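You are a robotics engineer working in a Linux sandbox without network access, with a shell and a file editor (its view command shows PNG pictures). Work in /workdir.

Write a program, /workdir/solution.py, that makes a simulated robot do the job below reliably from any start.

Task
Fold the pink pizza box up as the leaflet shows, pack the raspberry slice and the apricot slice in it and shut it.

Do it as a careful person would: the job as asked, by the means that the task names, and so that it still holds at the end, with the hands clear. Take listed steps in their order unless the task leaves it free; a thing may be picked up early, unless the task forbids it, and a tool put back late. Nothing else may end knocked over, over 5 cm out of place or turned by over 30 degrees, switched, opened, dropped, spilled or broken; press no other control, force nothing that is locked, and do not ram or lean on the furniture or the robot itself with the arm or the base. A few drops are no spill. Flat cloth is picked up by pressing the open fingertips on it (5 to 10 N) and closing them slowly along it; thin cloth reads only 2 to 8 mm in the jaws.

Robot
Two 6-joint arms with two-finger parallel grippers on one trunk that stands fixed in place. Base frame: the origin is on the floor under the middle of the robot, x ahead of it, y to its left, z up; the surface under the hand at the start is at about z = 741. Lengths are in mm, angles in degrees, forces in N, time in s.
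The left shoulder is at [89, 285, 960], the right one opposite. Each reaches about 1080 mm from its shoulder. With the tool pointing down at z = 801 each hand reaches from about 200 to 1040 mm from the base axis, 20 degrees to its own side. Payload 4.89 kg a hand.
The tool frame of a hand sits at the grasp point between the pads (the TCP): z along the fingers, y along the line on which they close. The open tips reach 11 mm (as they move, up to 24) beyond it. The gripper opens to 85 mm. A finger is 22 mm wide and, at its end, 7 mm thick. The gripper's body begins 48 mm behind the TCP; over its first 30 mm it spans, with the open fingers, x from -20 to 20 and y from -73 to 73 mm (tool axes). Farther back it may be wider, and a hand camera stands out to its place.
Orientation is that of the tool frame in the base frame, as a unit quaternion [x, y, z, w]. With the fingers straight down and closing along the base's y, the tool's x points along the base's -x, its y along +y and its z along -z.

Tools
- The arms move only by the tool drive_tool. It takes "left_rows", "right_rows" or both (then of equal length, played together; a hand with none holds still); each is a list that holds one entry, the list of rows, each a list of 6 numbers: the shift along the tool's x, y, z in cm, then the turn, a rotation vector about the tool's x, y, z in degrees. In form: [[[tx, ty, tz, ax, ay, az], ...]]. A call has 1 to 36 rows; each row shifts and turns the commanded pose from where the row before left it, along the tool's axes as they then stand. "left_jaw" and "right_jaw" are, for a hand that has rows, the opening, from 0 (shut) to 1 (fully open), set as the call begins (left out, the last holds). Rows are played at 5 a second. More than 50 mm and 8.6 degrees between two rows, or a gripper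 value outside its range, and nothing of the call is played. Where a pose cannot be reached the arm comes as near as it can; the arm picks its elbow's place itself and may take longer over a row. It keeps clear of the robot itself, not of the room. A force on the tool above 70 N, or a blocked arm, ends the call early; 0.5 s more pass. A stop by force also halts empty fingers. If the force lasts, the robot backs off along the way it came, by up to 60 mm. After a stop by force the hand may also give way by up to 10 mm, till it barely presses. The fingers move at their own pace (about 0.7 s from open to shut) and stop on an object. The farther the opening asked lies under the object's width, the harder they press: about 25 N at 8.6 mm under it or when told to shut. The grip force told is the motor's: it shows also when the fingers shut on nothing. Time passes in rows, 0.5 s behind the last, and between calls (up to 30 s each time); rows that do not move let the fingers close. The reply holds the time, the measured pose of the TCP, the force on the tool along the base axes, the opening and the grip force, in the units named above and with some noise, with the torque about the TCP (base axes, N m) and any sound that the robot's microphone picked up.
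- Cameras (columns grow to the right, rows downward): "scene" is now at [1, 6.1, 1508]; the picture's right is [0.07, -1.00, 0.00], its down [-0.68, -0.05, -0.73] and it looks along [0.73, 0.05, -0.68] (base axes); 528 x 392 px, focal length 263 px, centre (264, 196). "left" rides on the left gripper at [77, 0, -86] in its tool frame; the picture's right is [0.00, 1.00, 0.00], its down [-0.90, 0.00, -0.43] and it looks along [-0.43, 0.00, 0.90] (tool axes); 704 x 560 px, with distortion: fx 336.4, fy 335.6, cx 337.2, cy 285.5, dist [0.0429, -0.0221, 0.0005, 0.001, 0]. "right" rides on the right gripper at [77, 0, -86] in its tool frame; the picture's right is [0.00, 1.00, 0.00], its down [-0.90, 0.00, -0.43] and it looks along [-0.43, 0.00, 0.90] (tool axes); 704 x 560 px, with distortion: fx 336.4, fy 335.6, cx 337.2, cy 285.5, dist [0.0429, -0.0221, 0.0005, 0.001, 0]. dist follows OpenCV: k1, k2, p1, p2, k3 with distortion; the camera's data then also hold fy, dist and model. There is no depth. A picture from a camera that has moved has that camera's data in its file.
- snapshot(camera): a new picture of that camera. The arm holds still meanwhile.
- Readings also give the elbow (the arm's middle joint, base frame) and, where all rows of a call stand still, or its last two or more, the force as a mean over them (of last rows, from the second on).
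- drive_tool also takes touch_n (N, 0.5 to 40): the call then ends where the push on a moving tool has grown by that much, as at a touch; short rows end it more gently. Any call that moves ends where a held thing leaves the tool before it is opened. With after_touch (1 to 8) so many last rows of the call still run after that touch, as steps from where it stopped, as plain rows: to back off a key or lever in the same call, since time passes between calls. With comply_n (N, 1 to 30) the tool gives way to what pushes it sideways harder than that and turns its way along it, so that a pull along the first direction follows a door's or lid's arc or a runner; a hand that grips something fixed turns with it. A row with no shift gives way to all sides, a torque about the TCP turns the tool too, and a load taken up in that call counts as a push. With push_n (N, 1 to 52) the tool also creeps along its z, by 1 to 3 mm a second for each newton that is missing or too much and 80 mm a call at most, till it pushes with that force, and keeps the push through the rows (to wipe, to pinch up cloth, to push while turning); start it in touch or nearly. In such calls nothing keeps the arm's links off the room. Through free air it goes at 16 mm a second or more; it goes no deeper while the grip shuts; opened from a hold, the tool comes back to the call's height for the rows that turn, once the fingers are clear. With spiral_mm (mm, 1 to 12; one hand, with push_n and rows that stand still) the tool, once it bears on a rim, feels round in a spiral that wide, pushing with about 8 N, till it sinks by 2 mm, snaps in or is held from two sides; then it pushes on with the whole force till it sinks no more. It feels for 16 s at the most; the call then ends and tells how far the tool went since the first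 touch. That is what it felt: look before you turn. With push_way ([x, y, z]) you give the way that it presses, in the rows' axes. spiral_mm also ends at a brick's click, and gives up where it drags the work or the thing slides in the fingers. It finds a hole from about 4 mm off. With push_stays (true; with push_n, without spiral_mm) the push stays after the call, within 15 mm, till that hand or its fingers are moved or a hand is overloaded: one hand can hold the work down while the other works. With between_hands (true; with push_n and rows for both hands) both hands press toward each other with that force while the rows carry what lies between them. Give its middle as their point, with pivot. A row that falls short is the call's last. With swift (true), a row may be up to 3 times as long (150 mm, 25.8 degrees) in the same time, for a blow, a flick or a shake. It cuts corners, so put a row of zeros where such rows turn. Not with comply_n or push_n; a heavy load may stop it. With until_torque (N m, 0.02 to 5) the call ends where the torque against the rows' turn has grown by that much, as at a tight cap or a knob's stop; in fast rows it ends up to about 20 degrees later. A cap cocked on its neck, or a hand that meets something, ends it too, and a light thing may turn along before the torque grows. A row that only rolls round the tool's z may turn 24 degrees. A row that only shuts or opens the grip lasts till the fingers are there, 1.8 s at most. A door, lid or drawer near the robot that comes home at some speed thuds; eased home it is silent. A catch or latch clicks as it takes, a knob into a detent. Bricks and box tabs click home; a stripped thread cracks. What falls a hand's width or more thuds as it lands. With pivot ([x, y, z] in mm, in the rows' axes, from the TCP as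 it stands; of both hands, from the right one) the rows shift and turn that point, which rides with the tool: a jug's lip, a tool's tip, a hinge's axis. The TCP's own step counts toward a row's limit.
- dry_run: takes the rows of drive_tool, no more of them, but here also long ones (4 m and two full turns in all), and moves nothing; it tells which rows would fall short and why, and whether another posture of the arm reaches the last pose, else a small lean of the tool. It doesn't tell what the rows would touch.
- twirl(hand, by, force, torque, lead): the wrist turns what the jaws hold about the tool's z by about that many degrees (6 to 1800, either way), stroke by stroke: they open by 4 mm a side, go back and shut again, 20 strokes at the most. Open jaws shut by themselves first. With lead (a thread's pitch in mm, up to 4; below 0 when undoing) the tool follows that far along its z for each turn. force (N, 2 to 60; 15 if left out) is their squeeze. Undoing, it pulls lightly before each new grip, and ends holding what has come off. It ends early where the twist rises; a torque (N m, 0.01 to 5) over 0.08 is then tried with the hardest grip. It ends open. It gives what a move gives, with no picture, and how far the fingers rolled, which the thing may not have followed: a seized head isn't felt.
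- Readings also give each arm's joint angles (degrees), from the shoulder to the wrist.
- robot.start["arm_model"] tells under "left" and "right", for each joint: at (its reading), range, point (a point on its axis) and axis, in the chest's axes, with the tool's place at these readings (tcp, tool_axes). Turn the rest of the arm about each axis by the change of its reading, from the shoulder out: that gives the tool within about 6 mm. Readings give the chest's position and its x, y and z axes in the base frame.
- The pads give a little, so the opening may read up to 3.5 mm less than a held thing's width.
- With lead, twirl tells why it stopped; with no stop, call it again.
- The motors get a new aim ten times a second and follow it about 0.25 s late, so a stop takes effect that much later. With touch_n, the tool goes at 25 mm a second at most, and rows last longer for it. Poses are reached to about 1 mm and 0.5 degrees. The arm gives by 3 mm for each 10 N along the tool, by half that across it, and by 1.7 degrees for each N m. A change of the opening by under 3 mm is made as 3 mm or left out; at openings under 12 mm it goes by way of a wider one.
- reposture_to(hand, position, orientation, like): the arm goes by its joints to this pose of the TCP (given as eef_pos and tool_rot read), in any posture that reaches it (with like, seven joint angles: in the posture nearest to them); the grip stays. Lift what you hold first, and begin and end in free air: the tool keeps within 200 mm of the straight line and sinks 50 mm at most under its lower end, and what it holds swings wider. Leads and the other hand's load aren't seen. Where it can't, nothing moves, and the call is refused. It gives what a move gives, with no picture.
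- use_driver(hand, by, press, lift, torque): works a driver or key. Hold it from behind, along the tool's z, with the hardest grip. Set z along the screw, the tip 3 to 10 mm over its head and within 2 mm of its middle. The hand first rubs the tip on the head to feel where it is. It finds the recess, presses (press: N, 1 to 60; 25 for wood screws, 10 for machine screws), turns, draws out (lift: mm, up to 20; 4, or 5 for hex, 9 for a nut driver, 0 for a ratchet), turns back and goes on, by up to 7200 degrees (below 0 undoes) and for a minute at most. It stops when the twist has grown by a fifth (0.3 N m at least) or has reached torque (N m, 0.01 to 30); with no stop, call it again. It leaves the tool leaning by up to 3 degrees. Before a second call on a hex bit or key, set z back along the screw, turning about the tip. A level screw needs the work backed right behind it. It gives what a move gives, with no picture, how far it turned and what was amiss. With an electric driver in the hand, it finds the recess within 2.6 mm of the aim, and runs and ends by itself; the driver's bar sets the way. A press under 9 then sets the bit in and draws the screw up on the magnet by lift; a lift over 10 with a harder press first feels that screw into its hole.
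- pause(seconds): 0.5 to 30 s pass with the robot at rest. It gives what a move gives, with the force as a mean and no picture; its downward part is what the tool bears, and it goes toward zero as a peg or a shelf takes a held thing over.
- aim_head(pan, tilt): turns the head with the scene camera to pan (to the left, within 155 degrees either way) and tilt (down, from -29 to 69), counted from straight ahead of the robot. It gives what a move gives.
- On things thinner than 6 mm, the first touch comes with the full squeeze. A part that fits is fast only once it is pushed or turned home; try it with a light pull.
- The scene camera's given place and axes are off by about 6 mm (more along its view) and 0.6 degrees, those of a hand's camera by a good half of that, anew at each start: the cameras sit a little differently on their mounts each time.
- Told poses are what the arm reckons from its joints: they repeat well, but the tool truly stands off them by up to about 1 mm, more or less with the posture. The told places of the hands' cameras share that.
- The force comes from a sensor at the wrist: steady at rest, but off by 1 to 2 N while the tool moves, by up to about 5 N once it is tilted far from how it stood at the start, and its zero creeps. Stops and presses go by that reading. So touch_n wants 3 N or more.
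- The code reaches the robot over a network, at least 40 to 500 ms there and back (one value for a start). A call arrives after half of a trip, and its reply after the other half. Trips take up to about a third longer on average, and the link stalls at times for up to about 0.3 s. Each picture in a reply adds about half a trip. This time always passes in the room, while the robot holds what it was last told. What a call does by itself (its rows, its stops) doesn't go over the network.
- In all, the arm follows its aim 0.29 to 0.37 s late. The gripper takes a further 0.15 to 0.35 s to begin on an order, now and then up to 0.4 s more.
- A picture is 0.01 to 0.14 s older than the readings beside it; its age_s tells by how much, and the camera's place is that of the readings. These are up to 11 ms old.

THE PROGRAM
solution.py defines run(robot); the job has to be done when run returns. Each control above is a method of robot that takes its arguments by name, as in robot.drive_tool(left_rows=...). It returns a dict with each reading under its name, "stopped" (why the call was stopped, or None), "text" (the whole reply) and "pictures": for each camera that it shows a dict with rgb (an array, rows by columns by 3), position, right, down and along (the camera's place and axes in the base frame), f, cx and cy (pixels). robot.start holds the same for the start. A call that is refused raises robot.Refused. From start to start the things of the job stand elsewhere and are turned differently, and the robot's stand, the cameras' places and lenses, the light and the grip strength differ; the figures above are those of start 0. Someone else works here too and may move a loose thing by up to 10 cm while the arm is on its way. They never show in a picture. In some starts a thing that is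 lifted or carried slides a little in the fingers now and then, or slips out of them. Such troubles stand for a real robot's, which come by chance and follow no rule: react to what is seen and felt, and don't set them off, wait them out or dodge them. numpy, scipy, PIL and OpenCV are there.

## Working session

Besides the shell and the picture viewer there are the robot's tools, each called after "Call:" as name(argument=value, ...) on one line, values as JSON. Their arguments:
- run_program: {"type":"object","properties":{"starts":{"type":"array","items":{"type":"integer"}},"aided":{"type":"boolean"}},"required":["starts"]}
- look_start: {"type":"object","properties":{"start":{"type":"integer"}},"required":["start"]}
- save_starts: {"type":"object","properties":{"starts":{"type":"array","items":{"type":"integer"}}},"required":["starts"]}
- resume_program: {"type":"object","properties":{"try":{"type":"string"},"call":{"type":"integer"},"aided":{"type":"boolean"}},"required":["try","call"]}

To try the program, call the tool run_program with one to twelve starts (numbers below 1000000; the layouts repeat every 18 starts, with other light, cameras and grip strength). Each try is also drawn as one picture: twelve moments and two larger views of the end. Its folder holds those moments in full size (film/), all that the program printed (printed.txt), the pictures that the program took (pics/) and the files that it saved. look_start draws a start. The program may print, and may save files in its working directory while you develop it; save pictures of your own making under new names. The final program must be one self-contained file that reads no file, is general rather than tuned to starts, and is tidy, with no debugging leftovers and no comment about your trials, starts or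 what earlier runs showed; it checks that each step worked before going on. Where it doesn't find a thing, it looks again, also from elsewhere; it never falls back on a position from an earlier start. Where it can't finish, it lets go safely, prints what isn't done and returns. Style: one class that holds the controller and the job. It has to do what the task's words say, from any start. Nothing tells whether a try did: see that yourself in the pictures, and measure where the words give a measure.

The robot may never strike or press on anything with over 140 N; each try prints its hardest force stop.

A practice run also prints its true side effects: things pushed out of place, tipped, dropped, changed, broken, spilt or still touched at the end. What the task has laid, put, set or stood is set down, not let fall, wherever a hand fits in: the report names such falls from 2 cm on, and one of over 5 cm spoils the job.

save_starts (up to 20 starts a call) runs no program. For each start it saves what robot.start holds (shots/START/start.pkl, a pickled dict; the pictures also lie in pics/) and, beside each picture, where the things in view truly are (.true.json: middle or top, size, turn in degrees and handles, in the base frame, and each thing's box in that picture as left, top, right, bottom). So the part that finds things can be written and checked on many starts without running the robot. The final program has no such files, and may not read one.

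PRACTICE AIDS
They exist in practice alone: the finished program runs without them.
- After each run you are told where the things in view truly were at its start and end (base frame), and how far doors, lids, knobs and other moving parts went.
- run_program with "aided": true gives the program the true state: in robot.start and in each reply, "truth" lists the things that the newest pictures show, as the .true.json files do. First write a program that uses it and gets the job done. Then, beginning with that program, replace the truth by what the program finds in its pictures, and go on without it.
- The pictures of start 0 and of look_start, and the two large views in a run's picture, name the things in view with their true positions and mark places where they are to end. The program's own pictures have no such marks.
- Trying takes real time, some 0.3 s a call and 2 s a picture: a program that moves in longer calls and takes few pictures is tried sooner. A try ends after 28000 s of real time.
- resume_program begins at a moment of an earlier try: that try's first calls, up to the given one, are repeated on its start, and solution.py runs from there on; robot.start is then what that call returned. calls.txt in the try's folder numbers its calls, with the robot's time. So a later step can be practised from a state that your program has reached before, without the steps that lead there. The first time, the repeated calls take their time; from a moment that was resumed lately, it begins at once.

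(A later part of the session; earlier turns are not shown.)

```bash
cd /workdir && cat src/c_job.py
```

```text
    def survey(self):
        """Find the blank exactly and true up the left and head cameras; gives a picture of the table."""
        stations = [((-10, 110, 200), tool(-90)), ((-10, 55, 200), tool()), ((-10, 0, 200), tool(90)),
                    ((0, -30, 110), tool(0, 25, 180)), ((0, 170, 110), tool())]
        self.park("right")
        self.park("left")
        for _ in range(3):
            view = self.find_blank()
            seeming = self.box
            self.box = search_box(self.picture_from("left", *stations[0]), self.mount["left"], self.box,
                                  self.angles, 112, range(-8, 9, 2))
            found = self.calibrate("left", stations, (30, 30, 10, 10))
            self.park("left")
            if found:
                place, axes = camera_pose(view, np.zeros(6))
                squint = np.degrees(np.cross(*unit([seeming[:3] - place, self.box[:3] - place]) @ axes))
                mount, _, _, share = fit_box([view], [*squint, 0, 0, 0], self.box, self.angles, (), [0.1] * 4,
                                             2 * MOUNT_SPREAD, (20, 10, 5))
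                self.note("scene", share, mount)
                if share > 0.7:
                    self.mount["scene"] = mount
                    return view
        raise RuntimeError("the flat box could not be measured")

    def locate(self, hand, view, loose=(), otherwise=()):
        """Find the box anew in a picture, with its loose creases; it may have slid or been moved.

        Otherwise lists further sets of angles at which the creases may stand.
        """
        def best_fit(guess):
            fits = [fit_box([view], self.mount[hand], guess, {**self.angles, **shape}, loose)[1:]
                    for shape in ({}, *otherwise)]
            return max(fits, key=lambda fit: fit[2] + 0.02 * (fit is fits[0]))

        pose, angles, share = best_fit(self.box)
        if share < 0.8:
            rough = search_box(view, self.mount[hand], self.box, self.angles, 120, range(-30, 31, 5))
            other = best_fit(rough)
            if other[2] > share + 0.05:
                pose, angles, share = other
        moved = pose - self.box
        if share > 0.6:
            self.box, self.angles = pose, angles
        self.note("look", hand, share, moved[[0, 1, 3]], [angles[name] for name in loose])
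        return share > 0.6

    def look(self, hand, station, *loose, otherwise=(), attitude=tool()):
        """Locate the box from above, rising for a wider view if need be."""
        for height in (0, 60, 120):
            view = self.picture_from(hand, station + height * UP, attitude)
            if self.locate(hand, view, loose, otherwise):
                return view
        raise RuntimeError("the box was lost from sight")

    # ----- Making room -----

    def work_pose(self, view):
        """The pose of the blank that leaves room round it and that both arms reach best."""
        grid = self.table_grid()
        bare = (abs(view["red"]) < 0.08) & (abs(view["blue"]) < 0.13) & (view["light"] > -0.55)
        free = sample(bare | view["pink"] & (view["light"] > -0.55), project(view, self.mount["scene"], grid))
        free = ndimage.binary_opening(ndimage.binary_closing(free > 0.5, iterations=2), iterations=6)
        labels, _ = ndimage.label(free)

        def lookup(image, points):
            return sample(image, (points - grid[0, 0])[..., 1::-1] / 4)

        free = labels == round(lookup(labels, self.box[None, :3])[0])
        room = 4 * (ndimage.distance_transform_edt(free) - ndimage.distance_transform_edt(~free))
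        # Places round the box, each with the room that the fingers need there.
        needs = [(-120, 190, 25), (-83, 108, 35), (0, 285, 10), (71, 268, 10), (140, 190, 15), (-83, -69, 15),
                 (-40, -70, 20), (0, -70, 20), (40, -70, 20), (83, -70, 20), (83, 0, 20)]
        if not self.angles["front"]:
            needs += [(-132, 25, 25), (-83, -69, 35), (150, 110, 15), (150, -100, 15), (119, -117, 15),
                      (80, -156, 20), (40, -156, 25), (0, -170, 20), (-40, -156, 20), (-80, -156, 10),
                      (-119, -117, 10), (-150, -90, 0)]
        needs = np.array(needs)
        shifts = np.array([(x, y, 0) for x in range(-260, 101, 5) for y in range(-200, 261, 5)])
        best = (-np.inf, self.box)
        for yaw in range(-45, 46, 3):
            pose = self.box + [0, 0, 0, yaw]

            def reach(hand, tip, attitude):
                return self.spare_reach(hand, placed(tip, pose) + shifts, turn(z=pose[3]) @ attitude)

            gap = (lookup(room, placed(needs * (1, 1, 0), pose) + shifts[:, None]) - needs[:, 2]).min(1)
            ear = np.maximum(reach("left", (128, -82, 65), tool(0, 15, -90)),
                             reach("right", (128, -82, 65), turn(y=-16) @ tool(0, 28, -90)))
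            side, wing = (reach("left", tip, tool()) for tip in ((138, 25, 0), (126, 190, 0)))
            left = np.min([side, wing, ear], axis=0)
            right = reach("right", (0, 150, 8), turn(y=-25) @ tool(90, 35, -90))
            upright = reach("right", (0, -35, 15), tool())
            slanted = reach("right", (0, -35, 85), turn(y=-30) @ tool())
            score = (np.minimum(left, 35) + 3 * np.minimum(left, 15) + 3 * np.minimum(right, 15)
                     + 0.7 * np.minimum(upright, 20) + 5 * np.minimum(slanted, 20)
                     + 8 * np.minimum(gap, 5) + 0.4 * np.minimum(gap, 20)
                     - 0.03 * np.linalg.norm(shifts, axis=1) - 0.25 * abs(yaw))
            if score.max() > best[0]:
                best = (score.max(), pose + [*shifts[score.argmax()], 0])
                self.plan = ([v[score.argmax()] for v in (left, right, upright, slanted)], gap[score.argmax()], room, needs)
        return best[1]

    def slide(self, view, handle):
        """Slide the box to its work pose, with the open fingertips pressed on a small flat panel."""
        goal = self.work_pose(view)
        self.note("goal", goal, self.plan[:2])
        for attempt in range(7):
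            self.look("left", OVER_FLOOR)
            shift, yaw = turn(z=-self.box[3]) @ [*(goal - self.box)[:2], 0], goal[3] - self.box[3]
            if np.linalg.norm(shift) < 4 * attempt and abs(yaw) < 1.5 * attempt:
                return
            self.hover("left", [handle + 60 * UP, handle + 12 * UP], tool(), jaw=OPEN)
            self.box[2] += self.feel("left", handle + 8 * UP, -UP, tool(), range(7, 18, 2))[2] - CARD
            path = [(turn(z=part * yaw) @ handle + part * shift - 3.5 * UP, tool(part * yaw))
                    for part in np.linspace(0, 1.0, 3 + int(abs(yaw) / 2))]
            self.move("left", path[:1] + path, step=6, rest=1)
            self.rise("left", 60)
        raise RuntimeError("the box could not be slid into reach")

    def make_room(self):
        """Bring the blank to where both hands can work on it, and true up the right camera."""
        self.slide(self.survey(), np.array([-101.0, 0, 0]))
        self.hover("left", [(-10, 250, 200)], tool())
        stations = [((-40, -150, 170), tool(-40, 10, 180)), ((-40, -130, 150), tool(0, 10, 180)),
                    ((0, -70, 130), tool(90, 20, -120))]
        if not self.calibrate("right", stations, (1.2, 1.2, 0.7, 0.2)):
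            raise RuntimeError("the right camera did not find the box")

    # ----- Folding -----

    def stance(self, yaw=0.0, lean=0.0):
        """An attitude of the right hand for work on the front; it slants where the arm falls short."""
        return self.slant("right", ((0, -35, 85), tool()), ((0, -170, 60), tool()),
                          ((0, -87, 105), tool(0, 32, -90))) @ tool(yaw, lean, -90)

    def feel(self, hand, start, way, attitude, depths, force=2.5):
        """Press on from a point along a way till the fingers meet something; tells where they stand."""
        self.move(hand, [start], attitude, rest=2)
        free = self.force(hand)
        for depth in depths:
            self.move(hand, [start + way * depth], attitude, step=2, rest=3)
            if (free - self.force(hand)) @ way > force:
                break
        self.note("feel", depth, self.waypoint(hand)[0] - start, self.force(hand) - free)
        return self.waypoint(hand)[0]

    def prise(self, name, length, yaw, opening=82):
        """Raise a flat panel by a pad's friction on its cut edge, so that it stays ajar."""
        _, crease, way, _ = PANELS[name]
        attitude = tool(yaw, np.degrees(4.5 / opening), np.degrees(np.arctan2(way[1], way[0])))
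        to_pad = attitude[:, 1] * np.sign(attitude[:, 1] @ way) * opening / 2
        first = np.degrees(3 / length)
        for bite in (4.5, 4.5, 5.5, 3.5, 6.5, 4.5):
            beside = crease + way * (length + 6) - to_pad - HALF * UP
            self.hover("left", [beside + 70 * UP] * 4 + [beside + 12 * UP, beside + 5 * UP], attitude,
                       jaw=opening)
            beside[2] = table = self.feel("left", beside + 4 * UP, -UP, attitude, (6, 8, 10, 12))[2]
            edge = self.feel("left", beside - 0.6 * UP, -way, attitude, (9, 10.5, 12, 13.5), 4.5)
            spring = 0
            if edge[2] < table + 1.5:  # or else the pad has ridden over the edge
                edge[2] = table - 0.3
                arc = [edge + way * (length * (cos(a) - 1) + HALF * sin(a) - bite - min(3.5, a / 4))
                       + UP * (length - 4) * sin(a)
                       for a in [0, 0, first, 2 * first, 3 * first, *np.arange(4 * first, 45, 5), 45]]
                self.move("left", arc, attitude, rest=2)
                loaded = self.force("left")
                self.move("left", [beside + UP * length * sin(45)], attitude, step=10, rest=2)
                spring = np.linalg.norm(loaded - self.force("left"))
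            self.note("prise", name, spring, truth=True)
            self.rise("left", 60)
            if spring > 3:
                return
        raise RuntimeError(f"the {name} could not be lifted")

    def stand_up(self, hand, name, length, attitude):
        """Push a panel that is ajar upright with the side of the shut fingers."""
        _, crease, way, _ = PANELS[name]
        foot = crease + way * FINGER + UP * (7 * abs(attitude[2, 1]) - HALF)
        beside = foot + way * (length + 5)
        self.hover(hand, [beside + 60 * UP] * 4 + [beside + 10 * UP], attitude, jaw=0)
        arc = [foot + way * (length * cos(a) + HALF * sin(a) - 1)
               + UP * max(1.5, length * sin(a) - min(13, length / 4)) for a in [*range(15, 90, 10), 90]]
        self.move(hand, [beside + 1.5 * UP] + arc, attitude, step=15, rest=2)
        self.note("stand", name, self.force(hand), truth=True)

    def fold_up(self, name, length, end, upright, station, *loose):
        """Raise a side or a wing, and press it far over till it springs back to upright."""
        _, crease, way, _ = PANELS[name]

        def at(out, height):
            return crease + way * (out + FINGER) + UP * (height - HALF)

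        arc = [at(length * cos(a) - 8, HALF + length * sin(a) - HALF * cos(a))
               for a in [*range(135, end, 6), end]]
        level = length * sin(130) - 0.7
        self.prise(name, length, -90)
        self.stand_up("left", name, length, tool())
        for least in (upright, upright, upright - 1, upright - 2, upright - 4):
            self.move("left", [at(2, level), at(-0.3 * length, level)] + arc, tool(), step=8, rest=3)
            self.note("over", name, self.force("left"), truth=True)
            self.move("left", [arc[1], at(-length / 2, length + 6), at(-length / 2, 70)], tool(), step=12)
            self.angles[name] = 82
            self.look("left", station, name, *loose)
            if self.angles[name] > least:
                return
            self.hover("left", [at(20, 70), at(20, level)], tool())
        raise RuntimeError(f"the {name} does not stay upright")

    def fold_sides(self):
        """Stand both sides up; their ears splay outward as they are pressed over."""
        self.hold_down("right", (0, -35, CARD), tool(90, 30, -90), OVER_FLOOR)
        for side in ("near", "far"):
            ears = {side + " back ear": -38, side + " front ear": -38}
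            self.angles.update(ears)
            self.fold_up(side + " side", 39.5, 172, 90.5, OVER_FLOOR, *ears)

    def fold_ear(self, hand, name, attitude):
        """Swing an ear of a standing side round into the box, and well past its place."""
        signs = np.array([*np.sign(PANELS[name][1][:2]), 1])
        ends = [(signs * tip, attitude) for tip in ((128, 82, 65), (20, 60, 65))]
        attitude = self.slant(hand, *ends) @ attitude
        height = CARD + 1.5 + dip(attitude)
        end, least = (170, 83) if "front" in name else (153, 68)
        for last in (end, end, end + 5):
            arc = []
            for a in [*range(0, last, 15), last]:
                offset = HALF + FINGER * abs(cos(a)) + 8 * abs(sin(a))
                arc.append((81.5 - 28 * sin(a) + offset * cos(a), 66 + 28 * cos(a) + offset * sin(a), height))
            self.hover(hand, signs * ([(128, 82, 65)] * 3 + [(128, 82, height + 2)]), attitude, jaw=0)
            self.move(hand, signs * arc, attitude, step=12, rest=3)
            self.note("ear", name, self.force(hand), truth=True)
            self.move(hand, signs * [(28, 56, height + 1), (20, 60, 65)], attitude, step=15)
            self.angles[name] = 82
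            view = self.look(hand, OVER_FLOOR if hand == "left" else OVER_FRONT, *SIDES)
            self.angles[name] = gauge_ear(view, self.mount[hand], self.box, self.angles, name)
            self.note("gauge", self.angles[name])
            if self.angles[name] > least:
                return
        raise RuntimeError(f"the {name} does not stay in")

    def fold_ears(self):
        """Turn the back ears in with the left hand, the front ones with the right where it reaches."""
        for side in ("far", "near"):
            self.fold_ear("left", side + " back ear", tool(0, 15, 90))
        self.let_go("right")
        attitude, ears = tool(0, 28, -90), ["far front ear", "near front ear"]
        if not self.reaches("right", (133, -82, 65), turn(y=-20) @ attitude):
            self.hold_down("right", (-15, 10, CARD), tool(15, 42, -165), OVER_FLOOR, *SIDES)
            self.fold_ear("left", ears.pop(0), tool(0, 15, -90))
            self.let_go("right")
            self.hover("right", [(-30, -60, 100)], self.reachable("right", (-30, -60, 100), attitude))
        self.hold_down("left", (0, 45, CARD), tool(-90, 30, 90), OVER_FRONT, *SIDES)
        for ear in ears:
            self.fold_ear("right", ear, attitude)
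        self.let_go("left")

    def straighten_sides(self):
        """Nudge the sides in, so that their ears lie low enough for the front wall to close over them."""
        for sign in (1, -1):
            beside = np.array([sign * 112, 20, 28])
            self.hover("left", [beside + 45 * UP] * 3 + [beside], tool(), jaw=0)
            self.move("left", [(sign * (79 + FINGER), 20, 28)], tool(), step=6, rest=2)
            self.note("nudge", self.force("left"), truth=True)
            self.move("left", [beside, beside + 45 * UP], tool(), step=15)

    def swing(self, grip, hinge, lean, angle):
        """Pinch a standing panel with the left hand and carry it round a crease that runs along x.

        Gives the way that the hand went, or None if the card is no longer between its fingers.
        """
        attitude = tool(-90, lean, 90)
        grip, hinge = np.array(grip, float), np.array([0, hinge, HALF])
        arc = [(hinge + turn(x=a) @ (grip - hinge), turn(x=a) @ attitude) for a in range(0, angle + 1, 5)]
        self.hover("left", [grip - 55 * attitude[:, 2]] * 4 + [grip], attitude, jaw=30, step=25)
        self.move("left", [], jaw=0, rest=6)
        self.note("grip", self.width("left"), self.force("left"), self.reading["left_gripper_force"])
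        held = self.holds("left") and self.move("left", arc, step=6, rest=2, carrying=True)
        self.note("swung", held, self.force("left"), self.width("left"), self.reading["stopped"], truth=True)
        return arc if held and self.holds("left") else None

    def crease_front(self):
        """Tilt the box up from its pinned front panel, which leaves that panel ajar."""
        for _ in range(5):
            self.hold_down("right", (0, -85, CARD), tool(90, 35, -90), OVER_BACK, *SIDES)
            self.straighten_sides()
            self.hover("left", [(-90, 60, 110)], tool(-90, 35, 90))
            arc = self.swing((-81.5, 20, 20), -69, 35, 50)
            held = arc and self.move("left", arc[:4:-1], carrying=True)
            self.let_go("right")
            if held:
                self.move("left", arc[4::-1], rest=1)
            self.note("down", self.force("left"), truth=True)
            self.move("left", [], jaw=30, rest=6)
            self.rise("left", 70)
            self.look("left", OVER_FLOOR, "front", *SIDES, otherwise=[{"front": 20}])
            if self.angles["front"] > 12:
                return
        raise RuntimeError("the front wall does not stay ajar")

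    def roll_front(self):
        """Bend the inner wall over the standing front wall as far as the floor lets it."""
        attitude = self.stance(90)
        self.stand_up("right", "front", 84, attitude)
        arc = []
        for a in (15, 30, 45, 60, 75, 90, 105, 120, 130, 140, 150, 160):
            radius = np.interp(a, [85, 110, 150, 180], [27, 36, 36, 32])
            offset = HALF + FINGER * abs(cos(a))
            arc.append((0, -69 + 6 * sin(a / 2) + radius * sin(a) - offset * cos(a),
                        41.4 + 6 * cos(a / 2) + radius * cos(a) + offset * sin(a) + 7 * abs(attitude[2, 1])))
        self.move("right", arc, attitude, step=6, rest=2)
        self.note("roll", self.force("right"), truth=True)
        self.move("right", [(0, -35, 25), (0, -35, 85)], attitude, step=10)
        self.angles.update(front=52, top=57, inner=30)
        self.note("rolled", truth=True)

    def pinch_front(self):
        """Squeeze the inner wall against the front wall till its tabs reach their slots."""
        def astride(outer, height, lean, opening):
            attitude = self.stance(0, lean)
            return (0, outer, height + FINGER * abs(attitude[2, 0])) + opening / 2 * attitude[:, 1], attitude

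        self.hover("right", [astride(-118, 85, 32, 68)] * 4, jaw=68)
        self.move("right", [astride(y, z, 32, 68) for y, z in ((-118, 25), (-100, 18))], step=20)
        self.move("right", [astride(y, z, 32, 68) for y, z in ((-86, 24), (-76, 31), (-69, 35))], step=5)
        for opening in (52, 37):
            self.move("right", [astride(-69, 35, 32, opening)], jaw=opening, rest=4)
            self.note("close", self.force("right"), self.width("right"), truth=True)
        for a, radius, lean in ((10, 28, 22), (30, 29, 15), (48, 31, 8), (62, 32, 0)):
            opening = (6 + radius * cos(a) + HALF * sin(a)) / cos(lean)
            height = 39.4 - radius * sin(a) + HALF * cos(a) - opening * sin(lean)
            self.move("right", [astride(-69, height, lean, opening)], jaw=opening, step=4, rest=3)
            self.note("bend", a, self.force("right"), self.width("right"), truth=True)
        for rise in range(0, 19, 2):
            self.move("right", [astride(-69.4, 13 + rise, 0, max(self.width("right") - 8, 9))], jaw=0, rest=5)
            self.note("pinch", rise, self.waypoint("right")[0], self.force("right"), self.width("right"), self.reading["right_gripper_force"], self.force("left")[2], self.waypoint("left")[0][2], truth=True)
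            if self.width("right") < 10.5:
                break
        home = self.width("right") < 10.5
        if home:
            # Pushed down, the pads slip and drag the inner wall's tabs into their slots.
            self.move("right", [astride(-71, 13 + rise, 0, 9)], rest=2)
            self.note("centred", self.waypoint("right")[0], self.force("right"), self.width("right"), truth=True)
            self.move("right", [astride(-71, min(rise - 7, 1), 0, 9)], step=3, rest=3)
            self.note("seat", self.waypoint("right")[0], self.force("right"), self.width("right"), self.reading["text"].count("click"), truth=True)
            self.move("right", [self.waypoint("right")], step=5)
        else:
            self.move("right", [astride(-71, 18, 0, self.width("right"))], step=5)
        self.move("right", [], jaw=40, rest=6)
        self.note("opened", truth=True)
        self.rise("right", 85)
        return home

    def fold_front(self):
        """Fold the front wall double over the ears and press its tabs home."""
        self.hold_down("left", (0, 45, CARD), tool(-90, 30, 90), OVER_FRONT, "front", *SIDES)
        self.roll_front()
        for _ in range(4):
            if not self.pinch_front():
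                continue
            attitude = self.stance()
            self.hover("right", [(0, -65, 85)] * 5 + [(0, -65, 50)], attitude, jaw=0)
            self.move("right", [(0, -65, 30 + dip(attitude))], attitude, step=3, rest=3)
            self.note("press", self.force("right"), "click" in self.reading["text"], truth=True)
            self.move("right", [(0, -65, 70)], attitude, step=10)
            self.angles.update({"front": 89.5, "top": 85, "inner": 94, "near side": 89.5, "far side": 89.5,
                                "near front ear": 89.5, "far front ear": 89.5})
            self.look("right", OVER_FRONT, otherwise=[{"front": 50, "top": 46, "inner": 57}])
            if self.angles["front"] > 80:
                self.let_go("left")
                return
        raise RuntimeError("the front wall could not be locked")

    def crease_lid(self):
        """Crease the wings till they stand; the flap only half, so that it springs against the front."""
        attitude = tool(90, 35, -90)
        if not self.reaches("right", (0, 150, CARD), turn(y=-28) @ attitude):
            self.park("right")
            self.park("left")
            self.slide(self.picture("scene"), np.array([-90.0, 175, 0]))
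        self.hover("left", [OVER_LID], tool())
        self.hold_down("right", (0, 150, CARD), attitude, OVER_LID, force=45, above=90)
        for name in ("near wing", "far wing"):
            self.fold_up(name, 31.5, 165, 88, OVER_LID)
        for _ in range(3):
            self.prise("flap", 31.2, 0, 60)
            self.stand_up("left", "flap", 31.2, tool(-90))
            self.move("left", [(0, 285, 26), (0, 290, 60)], tool(-90), step=15)
            self.angles["flap"] = 45
            self.look("left", OVER_LID, "flap")
            if self.angles["flap"] > 28:
                break
        else:
            raise RuntimeError("the lid's flap could not be creased")
        self.let_go("right", 100)

    def raise_lid(self):
        """Crease the back wall's foot, which leaves the lid leaning back over the table."""
        self.hold_down("right", (0, -15, CARD), tool(90, 30, -90), OVER_LID, force=30, above=90)
        attitude = tool(-90, 30, 90)
        for _ in range(5):
            grip = folded("lid", np.array([-77, 175, 12]), self.angles)
            self.swing(grip, 69, 30 - self.angles["back"], 60 - int(self.angles["back"]))
            self.move("left", [], jaw=30, rest=6)
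            self.hover("left", [(-77, 90, 150)], tool(-90))
            self.look("left", OVER_BACK, "back", otherwise=[{"back": 16}])
            if self.angles["back"] > 11.5:
                break
        else:
            raise RuntimeError("the lid could not be lifted")
        # The slanting fingers wedge in under the lifted lid and then push it past upright.
        ramp = [(0, 78.5 + 169 * cos(a) - (28 + a / 5) * sin(30),
                 max(9, 169 * sin(a) - (28 + a / 5) * cos(30) - 5.5)) for a in range(15, 46, 5)]
        ramp += [on_lid(*place) + FINGER * np.array([0, cos(30), -sin(30)])
                 for place in ((60, 60, 100), (75, 75, 95), (90, 92, 92), (90, 105, 92), (90, 120, 92))]
        self.hover("left", [(0, 290, 150), (0, 280, 60)], attitude, jaw=0)
        self.move("left", [(0, 255, 9)] + ramp, attitude, step=15, rest=2)
        self.note("ramp", self.force("left"), truth=True)
        self.move("left", ramp[:-9:-1] + [(0, 275, 100), (0, 290, 220)], attitude)
        self.look("left", OVER_BACK, "back", "lid", otherwise=[{"back": 43, "lid": 12}])
        if self.angles["back"] < 30:
            raise RuntimeError("the back wall does not stay raised")
        self.let_go("right")
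```

```bash
cd /workdir && cat src/d_pack.py src/dev.py; cat my/mock.py my/t4.py my/sv.py my/full.sh
```

```text
    # ----- Packing -----

    def slices(self, view, around, reach, inside):
        """Box-frame poses of the slices, inside or outside the box, in a picture of the right camera."""
        found = find_slices(view, self.mount["right"], placed(around, self.box), reach)
        found = [self.in_box_frame(*pose) for pose in found]
        self.note("slices", *[[*middle, *Rotation.from_matrix(axes).as_euler("ZYX", degrees=True)] for middle, axes in found])
        return [(middle, axes) for middle, axes in found
                if 0 < middle[2] < 65 and axes[2, 2] > 0.7 and (abs(middle[:2]).max() <= 75) == inside]

    def loose_slice(self):
        """Look along the table for the nearest slice that lies outside the box."""
        for x, y in ((70, -270), (50, -430), (130, -150), (-50, -200), (130, -350), (-50, -400), (40, -580)):
            view = self.picture_from("right", (x, y, 150), tool(0, 10, 180))
            found = self.slices(view, (x, y, 20), 230, inside=False)
            if found:
                return min(found, key=lambda pose: np.linalg.norm(pose[0]))
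        raise RuntimeError("a slice was not found")

    def choose_grip(self, middle, axes, place):
        """The hand, and its lean along the slice, that reach both a slice and its place most easily."""
        options = []
        for hand, cost in (("right", 0), ("left", 22)):
            for lean in range(0, 36, 5):
                for flipped in (axes, axes @ turn(z=180)):
                    grip = tool(0, lean, 180)
                    if (self.reaches(hand, middle + (5, 0, 0), flipped @ grip)
                            and self.reaches(hand, place + (5, 0, 0), grip)):
                        outward = flipped[:, 0] @ unit(middle - self.shoulder(hand))
                        options.append((cost + lean - 5 * outward, hand, flipped, grip))
        if not options:
            raise RuntimeError("a slice lies out of reach")
        return min(options, key=lambda option: option[0])[1:]

    def pick(self, hand, middle, axes, grip):
        """Take a slice by its long sides, barely squeezing it. Tells whether it is held."""
        attitude = axes @ grip
        self.rise(hand, 200 if hand == "left" else 110)
        self.hover(hand, [(*middle[:2], self.waypoint(hand)[0][2])],
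                   self.reachable(hand, middle + 200 * UP, attitude), jaw=44)
        views, pose = [], (placed(middle, self.box), turn(z=self.box[3]) @ axes)
        for offset in (axes @ (15, 30, 0) + 70 * UP, 38 * UP):
            views.append(self.picture_from(hand, self.in_box_frame(*pose)[0] + offset, attitude))
            # The lattice repeats along the slice, so the fit starts from its neighbouring crosses too.
            fits = [fit_slice(views, self.mount[hand], pose[0] + 18 * step * pose[1][:, 0], pose[1])
                    for step in range(-2, 3)]
            *pose, match = max(fits, key=lambda fit: fit[2])
            if match < 0.72:
                self.note("close", match)
                return False
        found, axes = self.in_box_frame(*pose)
        self.note("close", match, found - middle, found, Rotation.from_matrix(axes).as_euler("ZYX", degrees=True))
        attitude = axes @ grip
        tip = found + axes[:, 2] * (FINGER * abs(grip[2, 0]) - 5.5)
        tip[2] = max(tip[2], 1.5 + FINGER * abs(attitude[2, 0]) + 29 * abs(attitude[2, 1]))
        self.hover(hand, [tip + 24 * axes[:, 2]], attitude, step=15)
        self.move(hand, [tip], attitude, step=6, rest=2)
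        self.note("down", self.force(hand))
        self.move(hand, [tip], attitude, jaw=39.8, rest=5)
        for opening in (32.7, 32, 31.2, 30.4, 29.6):
            for jaw in (opening + 3.5, opening):
                self.move(hand, [tip], attitude, jaw=jaw, rest=5)
            self.note("grip", opening, self.width(hand), self.reading[hand + "_gripper_force"], self.force(hand))
            if self.reading[hand + "_gripper_force"] > 0.85:
                return self.move(hand, [tip + (CARRY - found[2]) * UP], attitude, step=10, carrying=True)
        return False

    def unmoved(self, hand):
        """Whether a hand's camera sees the box where it was last found."""
        _, pose, _, share = fit_box([self.picture(hand)], self.mount[hand], self.box, self.angles)
        self.note("unmoved", share, pose - self.box)
        return share > 0.6 and abs(pose - self.box).max() < 3.5

    def put(self, hand, place, grip):
        """Carry the held slice just over the front wall and set it down on the box's floor."""
        def carry(middle, step=20):
            return self.hover(hand, [middle + level], grip, step=step, carrying=True)

        level = (FINGER * abs(grip[2, 0]) - 5.5) * UP
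        before, over = np.array([0, -120, CARRY]), np.array([*place[:2], CARRY])
        if not carry(before):
            return
        *pose, match = fit_slice([self.picture(hand)], self.mount[hand], placed(before, self.box),
                                 turn(z=self.box[3]), self.width(hand))
        (middle, axes), (tip, attitude) = self.in_box_frame(*pose), self.waypoint(hand)
        self.note("held", match, middle, Rotation.from_matrix(axes).as_euler("ZYX", degrees=True), self.reading[hand + "_gripper_force"])
        if match > 0.7:  # allow for how the slice hangs between the fingers
            droop = SLICE[0] / 2 * abs(axes[2, 0]) + CARRY - middle[2]
            if np.linalg.norm(middle - before) > 4 or axes[0, 0] < cos(4):
                level, grip = (tip - middle) @ axes, axes.T @ attitude
                slant = self.slant(hand, (before + level, grip), (over + level, grip))
                grip, droop = slant @ grip, SLICE[0] / 2 * abs(slant[2, 0]) + 2
            before[2] = over[2] = CARRY + max(droop, 0)
        for stop in (before, over):
            if not carry(stop):
                return
            if not self.unmoved(hand):
                if not carry(before):
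                    return
                self.look("left", OVER_BACK)
                if hand == "right":
                    self.park("left")
                if not (carry(before) and carry(over)):
                    return
                break
        carry(place, step=6)
        self.note("put", self.force(hand), self.reading[hand + "_gripper_force"])

    def pack(self):
        """Move slices till one is seen lying at each of two places in the box."""
        def lies_at(pose, place):
            return (abs(pose[0] - place) < (16, 8, 10)).all() and abs(pose[1][0, 0]) > cos(8)

        places = [np.array([0, y, CARD + SLICE[2] / 2]) for y in (27, -26)]
        self.park("left")
        for _ in range(8):
            view = self.look("right", (10, -20, 150))
            inside = self.slices(view, places[0], 100, inside=True)
            vacant = [place for place in places if not any(lies_at(pose, place) for pose in inside)]
            if not vacant:
                return
            astray = [pose for pose in inside if not any(lies_at(pose, place) for place in places)]
            middle, axes = max(astray, key=lambda pose: pose[0][2]) if astray else self.loose_slice()
            hand, axes, grip = self.choose_grip(middle, axes, vacant[0])
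            self.note("choice", hand, np.degrees(np.arcsin(abs(grip[2, 0]))))
            if hand == "left":
                self.park("right")
            if self.pick(hand, middle, axes, grip):
                self.put(hand, vacant[0], grip)
            self.move(hand, [self.waypoint(hand)], jaw=40, rest=6)
            self.rise(hand, 200 if hand == "left" else 110)
            if hand == "left":
                self.park("left")
        raise RuntimeError("the slices could not be packed")

    # ----- Shutting -----

    def lower_lid(self):
        """Bring the lid over and rock it down with the left hand, while the right one tucks its flap in."""
        def behind(back, slope, distance):  # the open hand's front finger on the lid's outer face
            return on_lid(back, slope, distance) + OPEN / 2 * unit((0, 1, -1)), tool(0, 45, 90)

        def rock(lean, y=70.6, z=30):  # its rear finger behind the back wall, the front one on the lid
            return (0, y - OPEN / 2 * cos(lean), z + OPEN / 2 * sin(lean)), tool(0, lean, 90)

        self.hold_down("right", (0, -76, 38.3), tool(90, 15, -90), OVER_BACK, "back", "lid",
                       force=22, above=90)
        self.hover("left", [((0, 300, 230), tool(0, 30, 90)), ((0, 290, 90), tool(0, 45, 90)),
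                            behind(35, 40, 115)], jaw=OPEN)
        self.move("left", [behind(45, 52, 115), behind(60, 70, 112), behind(75, 90, 100),
                           rock(45, 112, 55), rock(45, 98, 29), rock(42, 80), rock(36, 72)], step=12, rest=2)
        self.note("lid", self.force("left"), truth=True)
        tip, attitude = self.waypoint("right")
        self.unpin("right")
        self.hover("right", [tip + (0, -4, 25), tip + (0, -30, 35)], attitude, step=10)
        self.note("left go", self.force("left"), truth=True)
        attitude = self.stance(90, 3)
        self.hover("right", [(0, -108, 58)], attitude)
        self.move("left", [rock(30), rock(25)], step=8, rest=2)
        self.note("rock25", self.waypoint("left")[0], self.force("left"), truth=True)

        def face(y, z):  # the shut fingers' leading edge
            return 0, y - FINGER, z + 7 * abs(attitude[2, 1])

        tuck = [face(-80, 58), face(-70, 53), face(-63, 49), face(-54, 47)]
        self.move("right", tuck, attitude, step=4, rest=2)
        self.note("flap", self.force("right"), truth=True)
        self.move("left", [rock(22), rock(19), rock(16.5)], step=3, rest=2)
        self.note("rock19", self.waypoint("left")[0], self.force("left"), truth=True)
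        self.move("right", [face(-61, 47)], attitude)
        self.move("left", [rock(14)], step=3, rest=2)
        self.note("rock14", self.waypoint("left")[0], self.force("left"), truth=True)
        self.move("right", [face(-90, 60)], attitude, step=10)
        self.move("left", [rock(12), rock(10)], step=3, rest=2)
        self.note("rock10", self.waypoint("left")[0], self.force("left"), truth=True)
        self.move("left", [rock(10, 75, 36), rock(10, 85, 60), rock(10, 150, 160)], step=15)
        self.move("right", [face(-49, 58), face(-49, 40.5)], attitude, step=5, rest=3)
        self.note("flush", self.waypoint("right")[0], self.force("right"), truth=True)
        self.move("right", [face(-49, 60), face(-130, 100)], attitude, step=15)

    def shut(self):
        ajar = [{"back": back, "lid": lid, "flap": 55}
                for back, lid in ((86, 80), (83, 68), (68, 56), (51, 47))]
        for _ in range(3):
            self.lower_lid()
            self.angles.update({"back": 87, "lid": 92, "flap": 87})
            self.look("left", (35, 170, 130), "lid", attitude=tool(0, 35, 90), otherwise=ajar)
            if self.angles["lid"] > 86:
                return
        raise RuntimeError("the lid does not stay shut")

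    # ----- The job -----

    def withdraw(self):
        """Set down and let go of whatever is held, and take both hands clear."""
        for hand in sorted(self.aim, key=lambda hand: self.force(hand)[2]):
            try:
                self.unpin(hand)
                if self.holds(hand):
                    tip, attitude = self.waypoint(hand)
                    if self.width(hand) > SLICE[1] / 2:
                        self.feel(hand, tip, -UP, attitude, np.arange(2, tip[2], 2))
                    self.move(hand, [self.waypoint(hand)], jaw=min(self.width(hand) + 8, OPEN), rest=6)
                self.park(hand)
            except (RuntimeError, self.robot.Refused) as trouble:
                print(f"The {hand} hand could not be taken clear: {trouble}.")

    def work(self):
        steps = [("laying the flat box ready", self.make_room),
                 ("raising the sides", self.fold_sides),
                 ("turning the ears in", self.fold_ears),
                 ("raising the front wall", self.crease_front),
                 ("locking the front wall", self.fold_front),
                 ("creasing the lid's wings and flap", self.crease_lid),
                 ("raising the back wall", self.raise_lid),
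                 ("packing the slices", self.pack),
                 ("shutting the lid", self.shut)]
        for index, (_, step) in enumerate(steps):
            try:
                step()
            except (RuntimeError, self.robot.Refused) as trouble:
                print(f"Stopped: {trouble}. Not done: {', '.join(name for name, _ in steps[index:])}.")
                break
        self.withdraw()

import sys, pickle, traceback
NAMES={'left side':'nS','right side':'fS','left back ear':'nB','right back ear':'fB','left front ear':'nF','right front ear':'fF','front wall':'front','wall top':'top','inner wall':'inner','back wall':'back','lid':'lid','lid flap':'flap','left lid wing':'nW','right lid wing':'fW'}
def fmt(x):
    if isinstance(x,(bool,np.bool_,str)) or x is None: return str(x)
    if isinstance(x,dict): return ' '.join(f'{k}={fmt(v)}' for k,v in x.items())
    if isinstance(x,(list,tuple,np.ndarray)): return '['+' '.join(fmt(v) for v in x)+']'
    return f'{round(float(x),2 if 0<x<1 else 1):g}'
class Dev(PizzaBoxPacker):
    def __init__(s,robot):
        sys.stdout=open('log.txt','w',buffering=1); np.set_printoptions(suppress=True,precision=1,linewidth=200)
        super().__init__(robot); s.n=0; s.T={}; s.shown={}; s.fresh=False
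    def move(s,hand,path,attitude=None,**k):
        o=k.get('jaw'); o=s.opening[hand] if o is None else o
        sp=[s.spare_reach(hand,placed(t+a[:,2]*(23.5-tip_length(o)),s.box),turn(z=s.box[3])@a) for t,a in (path if attitude is None else [(p,attitude) for p in path])]
        if sp and min(sp)<6: print(fmt(s.reading['clock']),' TIGHT',hand,fmt(min(sp)),[f'{f.name}:{f.lineno}' for f in traceback.extract_stack()[-3:-1]])
        r=super().move(hand,path,attitude,**k)
        if np.linalg.norm(s.force(hand))>30 and 'push_n' not in k: print(fmt(s.reading['clock']),' HARD',hand,fmt(s.force(hand)),[f'{f.name}:{f.lineno}' for f in traceback.extract_stack()[-3:-1]])
        if not r or 'thud' in s.reading['text']: print(fmt(s.reading['clock']),' LOST',hand,s.reading['stopped'],'thud' in s.reading['text'])
        return r
    def keep(s,r):
        s.T.update({t['name'].replace('pink pizza box','').strip():t for t in r.get('truth',[])}); s.fresh=True
    def picture(s,camera):
        r=s.robot.snapshot(camera=camera); s.n+=1; s.keep(r)
        pickle.dump(dict(view=r['pictures'][camera],truth=dict(s.T),box=s.box,angles=dict(s.angles),mount=s.mount[camera]),open(f'v{s.n:03d}_{camera}.pkl','wb'))
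        return classify(r['pictures'][camera])
    def note(s,*a,truth=False):
        if truth and s.T and s.verbose:
            s.keep(s.robot.snapshot(camera='scene')) if s.verbose is True else s.picture(s.verbose)
        x={}
        if s.fresh and '' in s.T:
            s.fresh=False; t=s.T['']; d=np.array([*(turn(z=-s.box[3])@(t['centre']-s.box[:3]))[:2],t['yaw']-s.box[3]])
< truncated lines 257-272 >
...:90],[f'{f.name}:{f.lineno}' for f in traceback.extract_tb(e.__traceback__)][1:]); print(s.reading['text'][:400]); s.picture('left'); s.picture('right')
    def restore(s,path):
        st=pickle.load(open(path,'rb')) if isinstance(path,str) else pickle.loads(path); st.pop('clock'); s.__dict__.update(st); s.keep(s.robot.snapshot(camera='scene'))
import sys,traceback,re,glob,pickle
sys.path.insert(0,'/workdir')
import solution as S
from solution import *
class R: start=pickle.load(open('/workdir/shots/16/start.pkl','rb')); Refused=KeyError
S.gauge_ear=lambda *a:88
class M(PizzaBoxPacker):
    def __init__(s,box):
        super().__init__(R); s.reading=dict(R.start); s.box=np.array(box,float); s.k=0; s.low={}; s.sl={}; s.p=set()
    def note(s,*a,**k): pass
    def who(s): return '>'.join(f.name for f in traceback.extract_stack() if f.filename.endswith('solution.py') and f.name not in('hover','rise','stance','astride','picture_from'))
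    def move(s,hand,path,attitude=None,jaw=None,**k):
        if jaw is not None: s.opening[hand]=jaw
        s.reading[hand+'_grip_width']=s.opening[hand]
        (s.p.add if 'push_n' in k else s.p.discard)(hand)
        for t,a in (path if attitude is None else [(p,attitude) for p in path]):
            A=turn(z=s.box[3])@a; P=placed(t,s.box)-A[:,2]*tip_length(s.opening[hand])
            sp=s.spare_reach(hand,P+A[:,2]*23.5,A)
            if sp<6: w=hand[0]+':'+s.who(); s.low[w]=min(s.low.get(w,99),round(float(sp)))
            s.reading[hand+'_eef_pos']=P; s.reading[hand+'_tool_rot']=Rotation.from_matrix(A).as_quat()
        return True
    def slant(s,hand,*w):
        r=super().slant(hand,*w); a=round(np.degrees(np.arccos(r[0,0])))
        if a: s.sl[hand[0]+':'+s.who()]=a
        return r
    def holds(s,h): return True
    def force(s,h): s.k+=1; return np.array([9*(s.k%2),0,44*(h in s.p)])
    def feel(s,hand,start,way,attitude,depths,force=0): s.move(hand,[start+way*4],attitude); return start+way*4
    def picture(s,c): return None
    def slide(s,*a): s.sl['SLIDE']=1; s.box=np.array([614,343.5,s.box[2],4.7])
    def locate(s,hand,view,loose=(),otherwise=()):
        for n in loose: s.angles[n]={'front':22,'back':16 if s.angles['back']==0 else 42,'flap':45}.get(n,92 if n!='lid' or s.angles['lid']>50 else 11)
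        return True
def trial(box):
    m=M(box); err=''
    try:
        for st in 'fold_sides fold_ears crease_front fold_front crease_lid raise_lid shut'.split(): getattr(m,st)()
    except RuntimeError as e: err='ERR '+'>'.join(f.name for f in traceback.extract_tb(e.__traceback__))
    print(box,err,m.sl,m.low)
if __name__=='__main__':
    for b in eval(sys.argv[1]): trial(b)
from mock import *
for r in sys.argv[1:]:
    d=pickle.load(open(f'/workdir/runs/{r}/v007_scene.pkl','rb')); st=pickle.load(open(f'/workdir/runs/{r}/state_fold_sides.pkl','rb'))
    m=M(d['box']); m.mount=st['mount']; g=m.work_pose(classify(d['view'])); print(r,np.round(m.plan[0]),round(m.plan[1],1)); trial(g.round(1))
import sys,pickle,json,glob
import numpy as np
def tr(n):
    t=json.load(open(f'/workdir/shots/{n}/pics/000_scene.true.json')); t=t if isinstance(t,list) else next(v for v in t.values() if isinstance(v,list))
    return {x['name']:x for x in t}
if __name__=='__main__':
    N=sorted(int(f.split('/')[-1]) for f in glob.glob('/workdir/shots/*')); print(len(N))
    for n in N:
        a,b=tr(n),tr(n%18); k=[k for k in a if k in b and 'centre' in a[k]]
        if not k: print(n,'?'); continue
        d=np.subtract(a[k[0]]['centre'],b[k[0]]['centre']); s=pickle.load(open(f'/workdir/shots/{n}/start.pkl','rb'))
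        if abs(d[:2]).max()>4: print(n,n%18,d,s['left_eef_pos'],s['right_eef_pos'],a[k[0]]['centre'])
sh /workdir/my/build.sh <<F
def run(robot):
    s=Dev(robot); s.loud=dict($1)
    s.stages('make_room','fold_sides','fold_ears','crease_front','fold_front','crease_lid','raise_lid','pack','shut'); s.picture('left'); s.picture('right'); s.note('last'); s.withdraw(); s.picture('scene'); s.shown={}; s.note('END')
F
cd /workdir; python3 -c "import solution"
```

```bash
cd /workdir && ls runs | tail -15; ls runs/046_117 runs/046_117/pics 2>/dev/null | head -50; cat my/ld.py; sed -n 30,50p src/dev.py
```

```text
044_start50
044_start51
044_start52
044_start53
045_start43
046_start116
046_start117
046_start118
046_start119
046_start120
046_start121
046_start122
046_start123
046_start124
046_start125
import sys,json,glob,os
sys.path.insert(0,'/workdir')
from solution import *
from PIL import Image
def load(f):
    c={k:(np.array(v) if isinstance(v,list) else v) for k,v in json.load(open(f[:-4]+'.json')).items()}; c['rgb']=np.array(Image.open(f).convert('RGB')); return c
def masks(v):
    im=np.ascontiguousarray(v['rgb'][...,::-1]).astype(float)*.5; im[v['pink']]+=(127,0,127); im[v['wood']]+=(0,127,0); return cv2.resize(im.clip(0,255).astype(np.uint8),(500,390))
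        x={}
        if s.fresh and '' in s.T:
            s.fresh=False; t=s.T['']; d=np.array([*(turn(z=-s.box[3])@(t['centre']-s.box[:3]))[:2],t['yaw']-s.box[3]])
            if abs(d-s.shown.get('off',0)).max()>1.3: x['OFF']=s.shown['off']=d
            for k,n in NAMES.items():
                if k in s.T and abs(s.T[k]['now']-s.shown.get(k,0))>1: x[n]=s.shown[k]=s.T[k]['now']
        print(fmt(s.reading['clock']),f'v{s.n}' if a[0] in('look','calibrate') else '',*map(fmt,a),'|' if x else '',fmt(x))
    verbose=True; loud=None
    def mark(s,name):
        st=dict(aim=s.aim,opening=s.opening,mount=s.mount,box=s.box,angles=s.angles,clock=s.reading['clock'])
        pickle.dump(st,open(f'state_{name}.pkl','wb')); print('==',name,s.reading['clock'])
    def stages(s,*names):
        try:
            for n in names:
                if s.loud is not None: s.verbose=s.loud.get(n,False)
                s.mark(n); getattr(s,n)()
            s.mark('end')
        except Exception as e:
            print('FAILED',str(e)[:90],[f'{f.name}:{f.lineno}' for f in traceback.extract_tb(e.__traceback__)][1:]); print(s.reading['text'][:400]); s.picture('left'); s.picture('right')
    def restore(s,path):
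        st=pickle.load(open(path,'rb')) if isinstance(path,str) else pickle.loads(path); st.pop('clock'); s.__dict__.update(st); s.keep(s.robot.snapshot(camera='scene'))
```

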